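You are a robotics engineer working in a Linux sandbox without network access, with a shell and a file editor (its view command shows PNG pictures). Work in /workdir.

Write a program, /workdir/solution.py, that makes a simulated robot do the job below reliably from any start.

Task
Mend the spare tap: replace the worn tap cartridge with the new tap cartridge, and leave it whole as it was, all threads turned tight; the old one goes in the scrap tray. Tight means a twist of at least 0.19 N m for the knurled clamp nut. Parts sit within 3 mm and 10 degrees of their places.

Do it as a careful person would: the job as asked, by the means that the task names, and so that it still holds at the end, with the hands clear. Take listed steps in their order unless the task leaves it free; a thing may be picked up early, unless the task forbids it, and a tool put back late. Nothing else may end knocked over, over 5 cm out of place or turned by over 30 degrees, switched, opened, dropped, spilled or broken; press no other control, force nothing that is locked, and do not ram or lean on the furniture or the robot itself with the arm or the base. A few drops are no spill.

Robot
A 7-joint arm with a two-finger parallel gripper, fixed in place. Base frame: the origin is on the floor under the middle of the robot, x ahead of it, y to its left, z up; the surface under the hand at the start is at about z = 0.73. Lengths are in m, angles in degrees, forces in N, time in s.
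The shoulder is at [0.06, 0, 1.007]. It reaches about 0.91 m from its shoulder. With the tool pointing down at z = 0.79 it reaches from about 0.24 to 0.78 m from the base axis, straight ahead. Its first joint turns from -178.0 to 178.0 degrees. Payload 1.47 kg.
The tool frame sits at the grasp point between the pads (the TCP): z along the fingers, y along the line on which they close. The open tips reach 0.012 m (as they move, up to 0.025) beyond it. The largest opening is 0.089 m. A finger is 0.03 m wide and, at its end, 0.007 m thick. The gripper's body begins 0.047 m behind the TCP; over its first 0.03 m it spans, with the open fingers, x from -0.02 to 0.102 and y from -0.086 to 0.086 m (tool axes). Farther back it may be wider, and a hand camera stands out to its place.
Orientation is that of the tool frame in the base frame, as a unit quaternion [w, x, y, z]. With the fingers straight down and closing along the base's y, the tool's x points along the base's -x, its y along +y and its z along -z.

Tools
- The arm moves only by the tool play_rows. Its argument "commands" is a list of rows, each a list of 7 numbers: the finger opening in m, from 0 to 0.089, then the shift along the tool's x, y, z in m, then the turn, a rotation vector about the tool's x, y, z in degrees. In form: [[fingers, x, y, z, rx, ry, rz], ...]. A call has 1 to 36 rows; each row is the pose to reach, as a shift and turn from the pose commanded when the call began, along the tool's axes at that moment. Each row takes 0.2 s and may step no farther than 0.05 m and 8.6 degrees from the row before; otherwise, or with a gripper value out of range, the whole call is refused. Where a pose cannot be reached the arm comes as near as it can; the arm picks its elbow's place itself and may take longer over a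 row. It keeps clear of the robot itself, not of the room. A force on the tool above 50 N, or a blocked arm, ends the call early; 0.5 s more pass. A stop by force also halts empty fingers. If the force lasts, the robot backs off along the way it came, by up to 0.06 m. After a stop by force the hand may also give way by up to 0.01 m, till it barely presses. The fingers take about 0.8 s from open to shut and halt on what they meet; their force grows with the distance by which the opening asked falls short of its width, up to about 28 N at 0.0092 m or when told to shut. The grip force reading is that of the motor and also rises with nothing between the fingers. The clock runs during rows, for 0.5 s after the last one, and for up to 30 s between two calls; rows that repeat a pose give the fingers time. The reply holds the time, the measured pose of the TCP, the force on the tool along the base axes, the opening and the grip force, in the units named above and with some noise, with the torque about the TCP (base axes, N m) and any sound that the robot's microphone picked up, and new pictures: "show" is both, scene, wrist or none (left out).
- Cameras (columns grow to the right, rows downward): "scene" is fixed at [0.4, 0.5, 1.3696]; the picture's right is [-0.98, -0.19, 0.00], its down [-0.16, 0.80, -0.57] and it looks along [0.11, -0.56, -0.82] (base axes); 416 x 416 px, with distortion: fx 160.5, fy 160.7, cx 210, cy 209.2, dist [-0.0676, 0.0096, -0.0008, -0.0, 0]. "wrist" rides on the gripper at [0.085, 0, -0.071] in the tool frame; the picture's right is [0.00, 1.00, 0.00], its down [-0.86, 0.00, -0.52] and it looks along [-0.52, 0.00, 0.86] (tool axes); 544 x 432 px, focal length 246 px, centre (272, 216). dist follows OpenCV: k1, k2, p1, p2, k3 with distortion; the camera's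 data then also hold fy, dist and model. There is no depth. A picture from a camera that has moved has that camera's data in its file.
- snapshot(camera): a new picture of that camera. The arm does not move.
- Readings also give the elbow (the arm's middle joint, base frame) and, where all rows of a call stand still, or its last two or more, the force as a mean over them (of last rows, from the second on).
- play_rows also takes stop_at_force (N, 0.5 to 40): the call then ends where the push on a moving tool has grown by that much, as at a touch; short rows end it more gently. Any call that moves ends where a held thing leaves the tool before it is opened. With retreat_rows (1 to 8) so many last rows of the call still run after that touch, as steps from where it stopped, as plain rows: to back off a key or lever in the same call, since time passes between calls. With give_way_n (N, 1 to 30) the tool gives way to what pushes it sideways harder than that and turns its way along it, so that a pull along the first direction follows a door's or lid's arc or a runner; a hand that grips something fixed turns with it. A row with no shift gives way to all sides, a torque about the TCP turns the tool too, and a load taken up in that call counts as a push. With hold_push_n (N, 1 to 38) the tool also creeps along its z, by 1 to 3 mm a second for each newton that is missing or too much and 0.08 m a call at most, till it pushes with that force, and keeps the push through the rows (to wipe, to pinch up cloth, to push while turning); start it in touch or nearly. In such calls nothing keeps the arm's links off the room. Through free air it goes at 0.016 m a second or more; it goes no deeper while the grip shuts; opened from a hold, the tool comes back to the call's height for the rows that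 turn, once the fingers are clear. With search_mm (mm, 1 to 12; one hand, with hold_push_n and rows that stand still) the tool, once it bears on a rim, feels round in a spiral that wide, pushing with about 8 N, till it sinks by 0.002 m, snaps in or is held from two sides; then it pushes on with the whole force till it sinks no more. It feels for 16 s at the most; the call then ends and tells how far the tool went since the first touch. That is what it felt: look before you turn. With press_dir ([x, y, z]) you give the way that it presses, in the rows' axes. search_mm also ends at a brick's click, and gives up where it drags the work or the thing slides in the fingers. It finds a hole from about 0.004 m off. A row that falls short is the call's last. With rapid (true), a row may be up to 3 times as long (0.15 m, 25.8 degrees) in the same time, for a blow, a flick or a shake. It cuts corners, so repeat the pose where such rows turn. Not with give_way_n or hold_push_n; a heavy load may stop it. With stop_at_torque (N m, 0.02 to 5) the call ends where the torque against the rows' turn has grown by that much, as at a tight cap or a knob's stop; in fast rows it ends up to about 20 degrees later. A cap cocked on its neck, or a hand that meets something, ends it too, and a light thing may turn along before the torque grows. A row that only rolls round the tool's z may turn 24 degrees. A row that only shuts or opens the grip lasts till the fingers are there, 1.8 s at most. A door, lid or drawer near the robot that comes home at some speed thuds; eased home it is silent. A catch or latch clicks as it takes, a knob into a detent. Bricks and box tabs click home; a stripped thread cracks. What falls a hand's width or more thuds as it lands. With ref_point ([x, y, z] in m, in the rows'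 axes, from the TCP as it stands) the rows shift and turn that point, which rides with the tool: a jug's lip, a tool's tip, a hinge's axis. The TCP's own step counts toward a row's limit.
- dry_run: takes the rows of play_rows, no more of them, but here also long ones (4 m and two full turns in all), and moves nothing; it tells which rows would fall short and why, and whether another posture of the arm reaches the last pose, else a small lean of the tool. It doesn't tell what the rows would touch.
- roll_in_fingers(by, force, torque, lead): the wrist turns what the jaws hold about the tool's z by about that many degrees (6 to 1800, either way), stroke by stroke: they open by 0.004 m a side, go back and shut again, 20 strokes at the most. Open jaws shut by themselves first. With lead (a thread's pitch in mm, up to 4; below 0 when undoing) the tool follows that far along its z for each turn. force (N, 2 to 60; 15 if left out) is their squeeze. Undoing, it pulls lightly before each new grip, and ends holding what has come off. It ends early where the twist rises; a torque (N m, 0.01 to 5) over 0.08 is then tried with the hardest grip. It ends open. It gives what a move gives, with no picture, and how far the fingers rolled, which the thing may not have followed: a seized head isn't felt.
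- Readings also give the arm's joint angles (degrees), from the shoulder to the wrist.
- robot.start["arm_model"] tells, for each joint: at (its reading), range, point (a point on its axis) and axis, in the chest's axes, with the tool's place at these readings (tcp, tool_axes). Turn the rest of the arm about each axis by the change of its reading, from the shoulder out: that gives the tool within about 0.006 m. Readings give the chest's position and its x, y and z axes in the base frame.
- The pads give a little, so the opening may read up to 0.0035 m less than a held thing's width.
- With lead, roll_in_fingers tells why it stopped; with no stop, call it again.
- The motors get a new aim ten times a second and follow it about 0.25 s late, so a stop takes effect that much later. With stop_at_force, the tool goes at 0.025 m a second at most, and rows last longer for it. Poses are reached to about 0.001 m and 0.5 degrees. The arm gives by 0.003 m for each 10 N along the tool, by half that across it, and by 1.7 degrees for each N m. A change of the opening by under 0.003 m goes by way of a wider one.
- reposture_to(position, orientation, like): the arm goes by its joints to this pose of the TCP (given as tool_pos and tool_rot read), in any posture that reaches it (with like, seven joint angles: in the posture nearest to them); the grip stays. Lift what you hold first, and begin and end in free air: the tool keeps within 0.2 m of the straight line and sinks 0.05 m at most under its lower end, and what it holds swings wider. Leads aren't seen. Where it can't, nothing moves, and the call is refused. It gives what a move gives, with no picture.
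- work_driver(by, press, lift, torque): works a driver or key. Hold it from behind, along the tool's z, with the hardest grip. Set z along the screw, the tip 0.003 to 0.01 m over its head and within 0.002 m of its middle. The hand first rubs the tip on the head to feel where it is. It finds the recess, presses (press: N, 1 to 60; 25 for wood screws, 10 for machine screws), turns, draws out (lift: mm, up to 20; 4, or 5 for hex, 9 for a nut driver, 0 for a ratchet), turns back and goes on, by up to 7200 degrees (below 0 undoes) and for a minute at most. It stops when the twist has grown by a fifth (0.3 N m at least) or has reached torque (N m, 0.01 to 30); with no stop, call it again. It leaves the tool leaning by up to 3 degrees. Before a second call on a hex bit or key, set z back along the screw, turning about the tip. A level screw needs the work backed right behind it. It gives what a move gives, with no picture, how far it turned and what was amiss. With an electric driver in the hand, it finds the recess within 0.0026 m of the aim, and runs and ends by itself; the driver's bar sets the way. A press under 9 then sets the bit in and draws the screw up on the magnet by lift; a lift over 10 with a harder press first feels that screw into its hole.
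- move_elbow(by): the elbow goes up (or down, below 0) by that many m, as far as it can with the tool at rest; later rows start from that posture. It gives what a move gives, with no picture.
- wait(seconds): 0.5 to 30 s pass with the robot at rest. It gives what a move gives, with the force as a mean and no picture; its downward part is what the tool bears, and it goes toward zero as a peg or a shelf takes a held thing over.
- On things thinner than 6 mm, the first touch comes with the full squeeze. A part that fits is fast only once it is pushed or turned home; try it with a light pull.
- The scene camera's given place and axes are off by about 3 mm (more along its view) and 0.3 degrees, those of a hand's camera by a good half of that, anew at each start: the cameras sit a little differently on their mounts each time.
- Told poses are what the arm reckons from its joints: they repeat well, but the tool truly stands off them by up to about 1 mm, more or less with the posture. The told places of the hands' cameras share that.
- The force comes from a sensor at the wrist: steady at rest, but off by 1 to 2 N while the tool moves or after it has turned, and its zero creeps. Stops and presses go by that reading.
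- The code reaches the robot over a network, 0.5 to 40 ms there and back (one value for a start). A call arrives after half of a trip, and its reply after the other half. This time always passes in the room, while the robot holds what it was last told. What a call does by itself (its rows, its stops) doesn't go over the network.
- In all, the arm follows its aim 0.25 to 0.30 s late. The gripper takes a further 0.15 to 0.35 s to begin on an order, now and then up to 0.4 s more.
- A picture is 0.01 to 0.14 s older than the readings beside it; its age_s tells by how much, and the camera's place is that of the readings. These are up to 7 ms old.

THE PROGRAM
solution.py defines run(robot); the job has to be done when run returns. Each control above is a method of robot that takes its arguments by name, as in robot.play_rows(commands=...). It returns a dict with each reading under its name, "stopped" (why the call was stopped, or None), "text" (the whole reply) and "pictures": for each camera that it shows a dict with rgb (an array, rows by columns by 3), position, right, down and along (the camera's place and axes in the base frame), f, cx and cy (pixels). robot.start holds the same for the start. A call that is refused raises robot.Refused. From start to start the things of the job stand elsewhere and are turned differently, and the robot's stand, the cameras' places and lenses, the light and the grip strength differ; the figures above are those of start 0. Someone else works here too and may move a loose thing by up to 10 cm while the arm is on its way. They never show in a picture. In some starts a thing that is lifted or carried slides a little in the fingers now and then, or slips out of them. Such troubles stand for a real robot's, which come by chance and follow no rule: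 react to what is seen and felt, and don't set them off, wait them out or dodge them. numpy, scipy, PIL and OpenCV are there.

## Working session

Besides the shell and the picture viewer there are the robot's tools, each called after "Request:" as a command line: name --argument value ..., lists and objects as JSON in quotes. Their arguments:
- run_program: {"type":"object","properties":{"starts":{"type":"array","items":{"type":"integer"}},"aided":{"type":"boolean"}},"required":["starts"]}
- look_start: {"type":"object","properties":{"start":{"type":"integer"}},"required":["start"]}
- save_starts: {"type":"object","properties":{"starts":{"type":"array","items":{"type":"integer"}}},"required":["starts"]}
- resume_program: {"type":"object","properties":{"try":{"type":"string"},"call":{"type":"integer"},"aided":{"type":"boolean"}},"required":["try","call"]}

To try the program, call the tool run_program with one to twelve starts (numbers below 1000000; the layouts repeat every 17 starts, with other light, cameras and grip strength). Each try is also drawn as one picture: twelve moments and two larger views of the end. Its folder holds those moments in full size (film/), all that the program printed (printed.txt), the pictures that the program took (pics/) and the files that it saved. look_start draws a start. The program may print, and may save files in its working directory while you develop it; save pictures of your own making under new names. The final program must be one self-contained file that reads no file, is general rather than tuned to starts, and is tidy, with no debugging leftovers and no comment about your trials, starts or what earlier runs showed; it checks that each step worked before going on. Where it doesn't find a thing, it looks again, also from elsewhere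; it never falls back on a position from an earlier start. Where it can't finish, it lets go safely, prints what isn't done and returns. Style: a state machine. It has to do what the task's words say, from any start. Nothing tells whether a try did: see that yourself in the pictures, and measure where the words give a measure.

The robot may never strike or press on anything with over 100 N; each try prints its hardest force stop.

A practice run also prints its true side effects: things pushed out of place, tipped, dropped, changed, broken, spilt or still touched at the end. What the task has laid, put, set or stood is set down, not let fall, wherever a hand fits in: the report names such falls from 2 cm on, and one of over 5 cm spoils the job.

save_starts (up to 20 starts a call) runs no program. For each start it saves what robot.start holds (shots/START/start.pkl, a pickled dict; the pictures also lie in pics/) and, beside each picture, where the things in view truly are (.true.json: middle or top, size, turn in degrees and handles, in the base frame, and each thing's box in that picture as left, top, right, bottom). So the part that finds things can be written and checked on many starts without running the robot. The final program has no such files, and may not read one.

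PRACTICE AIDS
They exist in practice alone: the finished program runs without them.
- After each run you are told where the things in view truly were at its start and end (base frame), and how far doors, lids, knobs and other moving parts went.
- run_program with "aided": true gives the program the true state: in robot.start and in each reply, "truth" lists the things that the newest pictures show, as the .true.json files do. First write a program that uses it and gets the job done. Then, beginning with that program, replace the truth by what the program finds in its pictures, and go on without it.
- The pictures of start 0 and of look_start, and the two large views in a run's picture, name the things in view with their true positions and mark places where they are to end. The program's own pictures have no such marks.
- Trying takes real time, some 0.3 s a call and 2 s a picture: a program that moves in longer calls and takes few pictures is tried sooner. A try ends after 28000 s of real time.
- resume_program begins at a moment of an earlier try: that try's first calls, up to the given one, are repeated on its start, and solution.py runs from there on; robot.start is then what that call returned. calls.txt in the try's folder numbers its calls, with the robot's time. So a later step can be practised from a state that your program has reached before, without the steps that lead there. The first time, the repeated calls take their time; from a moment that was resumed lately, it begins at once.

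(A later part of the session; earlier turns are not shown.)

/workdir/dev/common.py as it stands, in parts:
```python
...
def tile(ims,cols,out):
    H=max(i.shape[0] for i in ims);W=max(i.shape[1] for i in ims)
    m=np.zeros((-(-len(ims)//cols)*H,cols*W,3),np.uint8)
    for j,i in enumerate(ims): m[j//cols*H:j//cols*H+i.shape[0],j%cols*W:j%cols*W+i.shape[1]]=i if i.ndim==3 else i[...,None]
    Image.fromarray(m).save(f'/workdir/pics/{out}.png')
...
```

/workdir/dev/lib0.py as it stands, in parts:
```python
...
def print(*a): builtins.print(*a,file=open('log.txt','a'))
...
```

View /workdir/pics/a.png

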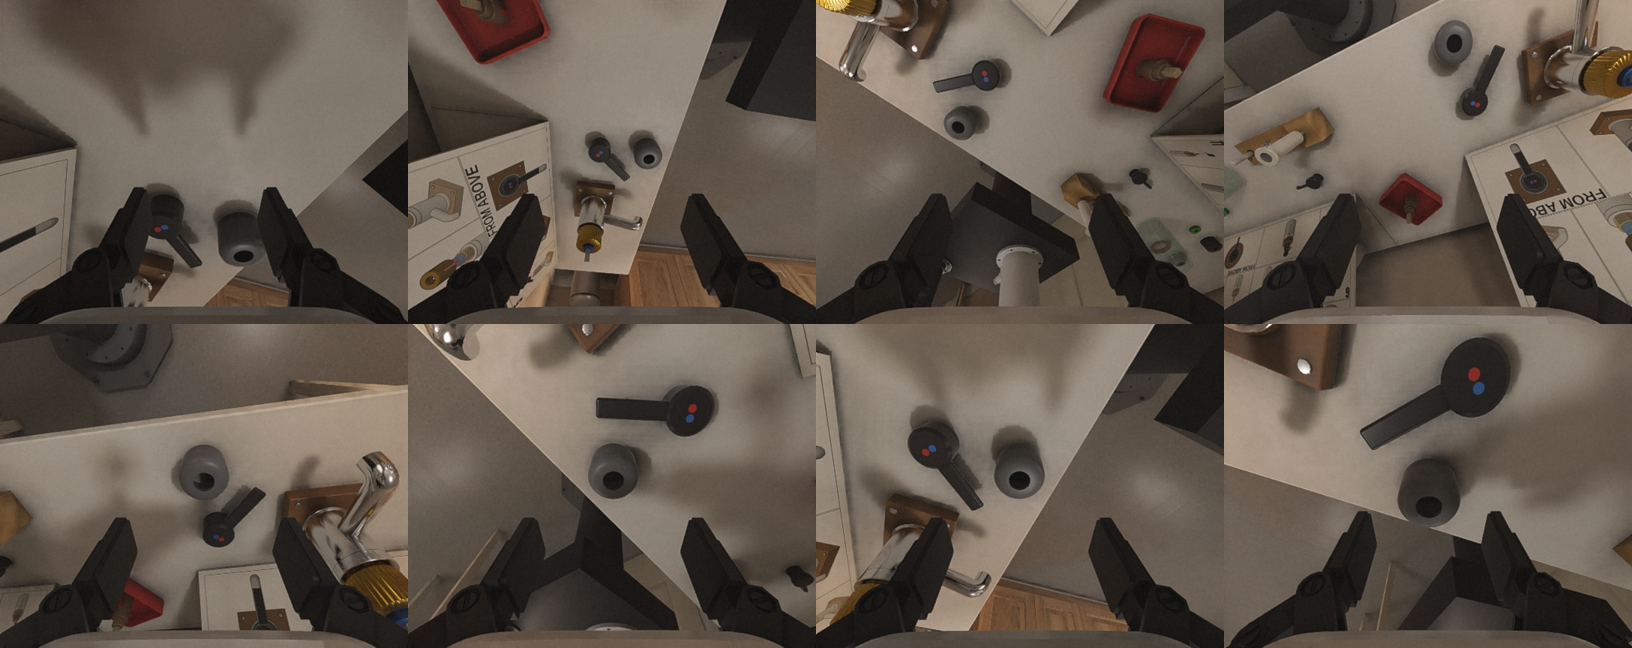

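Request:
run_program --starts '[312,313,314,315,316,317,318,319,320,321,322,323]'

```text
start 312: the program ran to its end; ended at 650 s after 336 calls; force stops 0; side effects: none; picture: runs/037_start312/film.png
truly, at the start (base frame, m): tap cartridge middle [0.6, 0.276, 0.764], turned -71.0 degrees; tap cover middle [0.585, 0.4, 0.836], turned -90.0 degrees; tap handle middle [0.556, 0.4, 0.873], turned -90.0 degrees; scrap top [0.653, 0.115, 0.734], turned -119.0 degrees
truly, at the end (base frame, m): tap cover middle [0.585, 0.4, 0.836], turned -89.0 degrees; tap handle middle [0.556, 0.4, 0.873], turned -90.0 degrees; worn tap cartridge middle [0.652, 0.115, 0.768], turned -90.0 degrees; scrap top [0.653, 0.115, 0.734], turned -119.0 degrees; tap leaflet middle [0.789, 0.438, 0.863], turned -90.0 degrees
The clamp nut is tight: it took 0.34 N m.
The tap is mended and the worn cartridge is in the scrap tray.

start 313: the program ran to its end; ended at 651 s after 340 calls; force stops 0; side effects: none; picture: runs/037_start313/film.png
truly, at the start (base frame, m): tap cartridge middle [0.464, 0.335, 0.764], turned -15.0 degrees; tap cover middle [0.535, 0.4, 0.836], turned -90.0 degrees; tap handle middle [0.506, 0.4, 0.873], turned -90.0 degrees; scrap top [0.507, 0.154, 0.734], turned 66.0 degrees; pump barrel middle [0.475, 0.015, 0.792], turned 0.0 degrees; valve ball middle [0.475, -0.036, 0.761], turned 0.0 degrees; pump spring middle [0.475, -0.076, 0.749], turned 0.0 degrees; drying block middle [0.475, -0.051, 0.752], turned 90.0 degrees; pump piston middle [0.475, -0.12, 0.759], turned 0.0 degrees; dispenser jar middle [0.5, -0.22, 0.782], turned -90.0 degrees; pump head middle [0.57, -0.076, 0.741], turned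 0.0 degrees; scrap tray middle [0.507, 0.154, 0.742], turned 66.0 degrees
truly, at the end (base frame, m): tap cover middle [0.535, 0.4, 0.836], turned -89.0 degrees; tap handle middle [0.506, 0.401, 0.873], turned -91.0 degrees; worn tap cartridge middle [0.506, 0.153, 0.768], turned -90.0 degrees; scrap top [0.507, 0.154, 0.734], turned 66.0 degrees; tap leaflet middle [0.717, 0.428, 0.863], turned -90.0 degrees; scrap tray middle [0.507, 0.154, 0.742], turned 66.0 degrees
The clamp nut is tight: it took 0.48 N m.
The tap is mended and the worn cartridge is in the scrap tray.

start 314: the program ran to its end; ended at 640 s after 333 calls; force stops 0; side effects: none; picture: runs/037_start314/film.png
truly, at the start (base frame, m): tap cartridge middle [0.461, 0.119, 0.764], turned 140.0 degrees; tap cover middle [0.435, 0.3, 0.836], turned -90.0 degrees; tap handle middle [0.406, 0.3, 0.873], turned -90.0 degrees; scrap top [0.542, -0.004, 0.734], turned -64.0 degrees; pump barrel middle [0.375, -0.085, 0.792], turned 0.0 degrees; valve ball middle [0.375, -0.136, 0.761], turned 0.0 degrees; drying block middle [0.375, -0.151, 0.752], turned 90.0 degrees; pump spring middle [0.375, -0.176, 0.749], turned 0.0 degrees; pump piston middle [0.375, -0.22, 0.759], turned 0.0 degrees; pump head middle [0.47, -0.176, 0.741], turned 0.0 degrees; dispenser jar middle [0.4, -0.32, 0.782], turned -90.0 degrees; scrap tray middle [0.542, -0.004, 0.742], turned -64.0 degrees; dispenser leaflet middle [0.629, -0.32, 0.863], turned -90.0 degrees
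truly, at the end (base frame, m): tap cover middle [0.435, 0.3, 0.836], turned -89.0 degrees; tap handle middle [0.406, 0.3, 0.873], turned -90.0 degrees; worn tap cartridge middle [0.539, -0.003, 0.768], turned -90.0 degrees; scrap top [0.542, -0.004, 0.734], turned -64.0 degrees; tap leaflet middle [0.615, 0.34, 0.863], turned -95.0 degrees
The clamp nut is tight: it took 0.30 N m.
The tap is mended and the worn cartridge is in the scrap tray.

start 315: the program ran to its end; ended at 668 s after 344 calls; force stops 0; side effects: none; picture: runs/037_start315/film.png
truly, at the start (base frame, m): tap cartridge middle [0.382, 0.346, 0.764], turned -109.0 degrees; tap cover middle [0.435, 0.45, 0.836], turned -90.0 degrees; tap handle middle [0.406, 0.45, 0.873], turned -90.0 degrees; scrap top [0.648, 0.132, 0.734], turned -107.0 degrees; pump barrel middle [0.375, 0.065, 0.792], turned 0.0 degrees; valve ball middle [0.375, 0.014, 0.761], turned 0.0 degrees; drying block middle [0.375, -0.001, 0.752], turned 90.0 degrees; pump spring middle [0.375, -0.026, 0.749], turned 0.0 degrees; pump head middle [0.47, -0.026, 0.741], turned 0.0 degrees; pump piston middle [0.375, -0.07, 0.759], turned 0.0 degrees; dispenser jar middle [0.4, -0.17, 0.782], turned -90.0 degrees; scrap tray middle [0.648, 0.132, 0.742], turned -107.0 degrees
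truly, at the end (base frame, m): tap cover middle [0.435, 0.45, 0.836], turned -90.0 degrees; tap handle middle [0.406, 0.45, 0.873], turned -91.0 degrees; worn tap cartridge middle [0.646, 0.13, 0.768], turned 70.0 degrees; scrap top [0.648, 0.132, 0.734], turned -107.0 degrees; tap leaflet middle [0.606, 0.429, 0.863], turned -82.0 degrees
The clamp nut is tight: it took 0.31 N m.
The tap is mended and the worn cartridge is in the scrap tray.

start 316: the program ran to its end; ended at 658 s after 344 calls; force stops 0; side effects: none; picture: runs/037_start316/film.png
truly, at the start (base frame, m): tap cartridge middle [0.502, 0.171, 0.764], turned -168.0 degrees; tap cover middle [0.485, 0.3, 0.836], turned -90.0 degrees; tap handle middle [0.456, 0.3, 0.873], turned -90.0 degrees; scrap top [0.629, -0.012, 0.734], turned -107.0 degrees; tap leaflet middle [0.649, 0.285, 0.863], turned -94.0 degrees
truly, at the end (base frame, m): tap cover middle [0.485, 0.3, 0.836], turned -89.0 degrees; tap handle middle [0.456, 0.299, 0.873], turned -87.0 degrees; worn tap cartridge middle [0.627, -0.013, 0.768], turned 150.0 degrees; scrap top [0.629, -0.012, 0.734], turned -107.0 degrees; tap leaflet middle [0.649, 0.285, 0.863], turned -94.0 degrees
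The clamp nut is tight: it took 0.34 N m.
The tap is mended and the worn cartridge is in the scrap tray.

start 317: the program ran to its end; ended at 774 s after 385 calls; force stops 0; side effects: none; picture: runs/037_start317/film.png
truly, at the start (base frame, m): tap cartridge middle [0.568, 0.221, 0.764], turned 159.0 degrees; tap cover middle [0.585, 0.35, 0.836], turned -90.0 degrees; tap handle middle [0.556, 0.35, 0.873], turned -90.0 degrees; scrap top [0.698, 0.041, 0.734], turned -84.0 degrees; pump barrel middle [0.525, -0.035, 0.792], turned 0.0 degrees; valve ball middle [0.525, -0.086, 0.761], turned 0.0 degrees; pump spring middle [0.525, -0.126, 0.749], turned 0.0 degrees; drying block middle [0.525, -0.101, 0.752], turned 90.0 degrees; pump piston middle [0.525, -0.17, 0.759], turned 0.0 degrees; dispenser jar middle [0.55, -0.27, 0.782], turned -90.0 degrees; pump head middle [0.62, -0.126, 0.741], turned 0.0 degrees
truly, at the end (base frame, m): tap cover middle [0.585, 0.35, 0.836], turned -80.0 degrees; tap handle middle [0.556, 0.351, 0.873], turned -91.0 degrees; worn tap cartridge middle [0.696, 0.042, 0.768], turned 170.0 degrees; scrap top [0.698, 0.041, 0.734], turned -84.0 degrees; tap leaflet middle [0.743, 0.328, 0.863], turned -89.0 degrees
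PULL_OFF: it slipped out of the fingers
The clamp nut is tight: it took 0.41 N m.
PICK_UP: the cover is no longer where it was seen
The tap is mended and the worn cartridge is in the scrap tray.

start 318: the program ran to its end; ended at 674 s after 348 calls; force stops 0; side effects: none; picture: runs/037_start318/film.png
truly, at the start (base frame, m): tap cartridge middle [0.436, 0.273, 0.764], turned -156.0 degrees; tap cover middle [0.535, 0.35, 0.836], turned -90.0 degrees; tap handle middle [0.506, 0.35, 0.873], turned -90.0 degrees; scrap top [0.64, 0.035, 0.734], turned -91.0 degrees
truly, at the end (base frame, m): tap cover middle [0.535, 0.35, 0.836], turned -90.0 degrees; tap handle middle [0.506, 0.35, 0.873], turned -90.0 degrees; worn tap cartridge middle [0.635, 0.034, 0.768], turned -90.0 degrees; scrap top [0.64, 0.035, 0.734], turned -91.0 degrees; tap leaflet middle [0.725, 0.409, 0.863], turned -94.0 degrees
PICK_UP: the clamp nut is no longer where it was seen
The clamp nut is tight: it took 0.33 N m.
The tap is mended and the worn cartridge is in the scrap tray.

start 319: the program ran to its end; ended at 660 s after 330 calls; force stops 0; side effects: none; picture: runs/037_start319/film.png
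truly, at the start (base frame, m): tap cartridge middle [0.534, 0.113, 0.764], turned 150.0 degrees; tap cover middle [0.585, 0.35, 0.836], turned -90.0 degrees; tap handle middle [0.556, 0.35, 0.873], turned -90.0 degrees; scrap top [0.648, 0.079, 0.734], turned -93.0 degrees; pump barrel middle [0.525, -0.035, 0.792], turned 0.0 degrees; drying block middle [0.525, -0.101, 0.752], turned 90.0 degrees; pump spring middle [0.525, -0.126, 0.749], turned 0.0 degrees
truly, at the end (base frame, m): tap cover middle [0.585, 0.35, 0.836], turned -90.0 degrees; tap handle middle [0.556, 0.35, 0.873], turned -91.0 degrees; worn tap cartridge middle [0.645, 0.079, 0.768], turned -90.0 degrees; scrap top [0.648, 0.079, 0.734], turned -93.0 degrees; tap leaflet middle [0.764, 0.392, 0.863], turned -89.0 degrees
The clamp nut is tight: it took 0.33 N m.
The tap is mended and the worn cartridge is in the scrap tray.

start 320: the program ran to its end; ended at 673 s after 334 calls; force stops 0; side effects: none; picture: runs/037_start320/film.png
truly, at the start (base frame, m): tap cartridge middle [0.444, 0.227, 0.764], turned -126.0 degrees; tap cover middle [0.485, 0.35, 0.836], turned -90.0 degrees; tap handle middle [0.456, 0.35, 0.873], turned -90.0 degrees; scrap top [0.603, 0.053, 0.734], turned -100.0 degrees; pump barrel middle [0.425, -0.035, 0.792], turned 0.0 degrees; tap leaflet middle [0.665, 0.365, 0.863], turned -95.0 degrees; valve ball middle [0.425, -0.086, 0.761], turned 0.0 degrees; scrap tray middle [0.603, 0.053, 0.742], turned -100.0 degrees; drying block middle [0.425, -0.101, 0.752], turned 90.0 degrees
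truly, at the end (base frame, m): tap cover middle [0.485, 0.35, 0.836], turned -89.0 degrees; tap handle middle [0.456, 0.35, 0.873], turned -91.0 degrees; worn tap cartridge middle [0.6, 0.054, 0.768], turned -90.0 degrees; scrap top [0.603, 0.053, 0.734], turned -100.0 degrees; tap leaflet middle [0.665, 0.365, 0.863], turned -95.0 degrees
The clamp nut is tight: it took 0.32 N m.
The tap is mended and the worn cartridge is in the scrap tray.

start 321: the program ran to its end; ended at 623 s after 331 calls; force stops 0; side effects: none; picture: runs/037_start321/film.png
truly, at the start (base frame, m): tap cartridge middle [0.388, 0.258, 0.764], turned -106.0 degrees; tap cover middle [0.385, 0.35, 0.836], turned -90.0 degrees; tap handle middle [0.356, 0.35, 0.873], turned -90.0 degrees; scrap top [0.483, 0.063, 0.734], turned -119.0 degrees; tap leaflet middle [0.583, 0.374, 0.863], turned -92.0 degrees; pump barrel middle [0.325, -0.035, 0.792], turned 0.0 degrees; scrap tray middle [0.483, 0.063, 0.742], turned -119.0 degrees
truly, at the end (base frame, m): tap cover middle [0.385, 0.35, 0.836], turned -90.0 degrees; tap handle middle [0.356, 0.351, 0.873], turned -91.0 degrees; worn tap cartridge middle [0.48, 0.064, 0.768], turned -90.0 degrees; scrap top [0.483, 0.063, 0.734], turned -119.0 degrees; tap leaflet middle [0.583, 0.374, 0.863], turned -92.0 degrees
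The clamp nut is tight: it took 0.34 N m.
The tap is mended and the worn cartridge is in the scrap tray.

start 322: the program ran to its end; ended at 650 s after 335 calls; force stops 0; side effects: none; picture: runs/037_start322/film.png
truly, at the start (base frame, m): tap cartridge middle [0.405, 0.449, 0.764], turned 13.0 degrees; tap cover middle [0.485, 0.5, 0.836], turned -90.0 degrees; tap handle middle [0.456, 0.5, 0.873], turned -90.0 degrees; scrap top [0.453, 0.275, 0.734], turned 28.0 degrees
truly, at the end (base frame, m): tap cover middle [0.485, 0.5, 0.836], turned -90.0 degrees; tap handle middle [0.456, 0.5, 0.873], turned -90.0 degrees; worn tap cartridge middle [0.45, 0.275, 0.768], turned -91.0 degrees; scrap top [0.453, 0.275, 0.734], turned 28.0 degrees; tap leaflet middle [0.644, 0.398, 0.863], turned -94.0 degrees; scrap tray middle [0.453, 0.275, 0.742], turned 28.0 degrees
The clamp nut is tight: it took 0.37 N m.
The tap is mended and the worn cartridge is in the scrap tray.

start 323: the program ran to its end; ended at 808 s after 395 calls; force stops 0; side effects: none; picture: runs/037_start323/film.png
truly, at the start (base frame, m): tap cartridge middle [0.358, 0.536, 0.764], turned -17.0 degrees; tap cover middle [0.385, 0.45, 0.836], turned -90.0 degrees; tap handle middle [0.356, 0.45, 0.873], turned -90.0 degrees; scrap top [0.538, 0.146, 0.734], turned -62.0 degrees
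truly, at the end (base frame, m): tap cover middle [0.385, 0.45, 0.836], turned -89.0 degrees; tap handle middle [0.356, 0.45, 0.873], turned -90.0 degrees; worn tap cartridge middle [0.536, 0.147, 0.768], turned -89.0 degrees; scrap top [0.538, 0.146, 0.734], turned -62.0 degrees; tap leaflet middle [0.568, 0.497, 0.863], turned -88.0 degrees
PUT_ASIDE: it slipped out of the fingers
PUT_ASIDE: the cover did not come to rest where it should
PULL_OFF: it slipped out of the fingers
The clamp nut is tight: it took 0.36 N m.
The tap is mended and the worn cartridge is in the scrap tray.
```

```bash
cd /workdir; cmp solution.py runs/037_start323/solution.py && cmp solution.py runs/036_start300/solution.py && echo same; cat > /tmp/v.py <<'E'
from common import *
fs=sorted(glob.glob('/workdir/runs/037_start323/pics/*wrist.png'))
fs=[f for f in fs if int(os.path.basename(f)[:3])>92]
print([os.path.basename(f)[:3] for f in fs])
ims=[]
for f in fs[:19]+fs[-1:]:
    im=np.array(Image.open(f).convert('RGB').resize((340,270))); cv2.putText(im,os.path.basename(f)[:3],(3,16),0,0.6,(255,0,255),2); ims.append(im)
tile(ims,5,'a')
E
dev/py /tmp/v.py
```

```text
same
['093', '095', '097', '100', '117', '120', '122', '125', '127', '130', '145', '152', '159', '162', '164', '168', '171', '173', '231', '234', '236', '238', '240', '242', '263', '269', '282', '283', '288', '291', '293', '296', '303', '306', '322', '328', '400', '407', '423', '426', '442']
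```

View /workdir/pics/a.png

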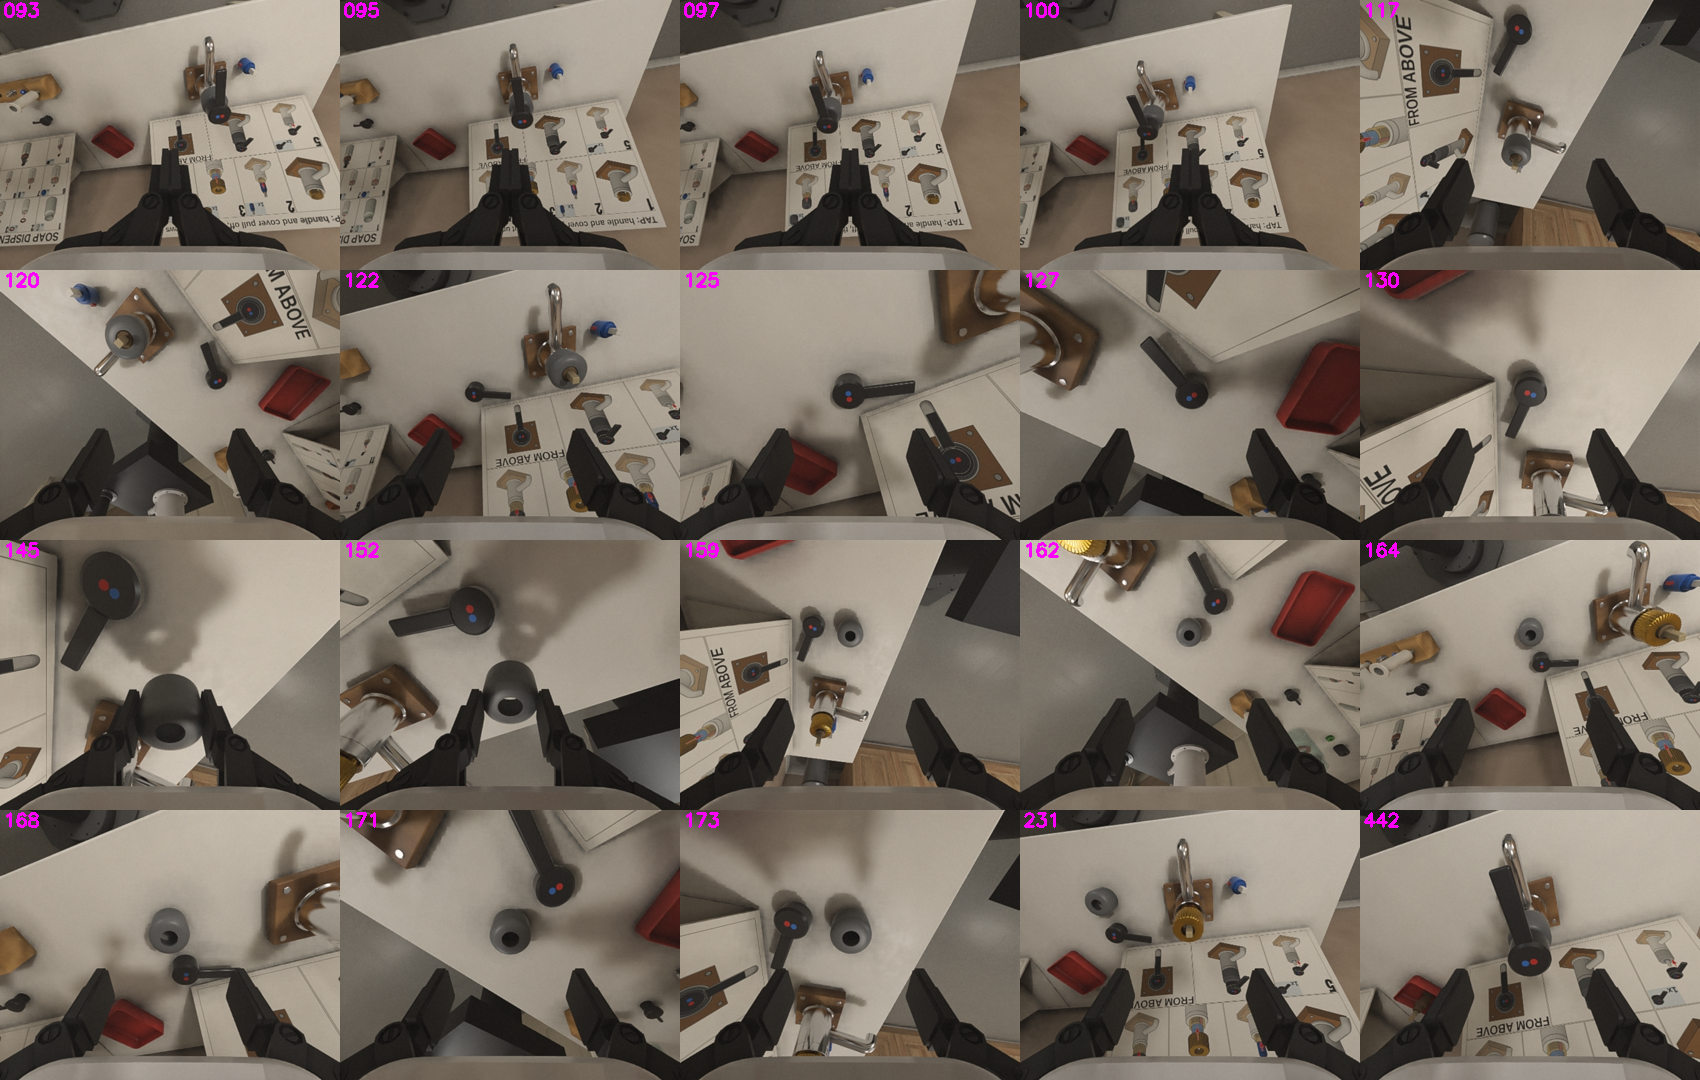

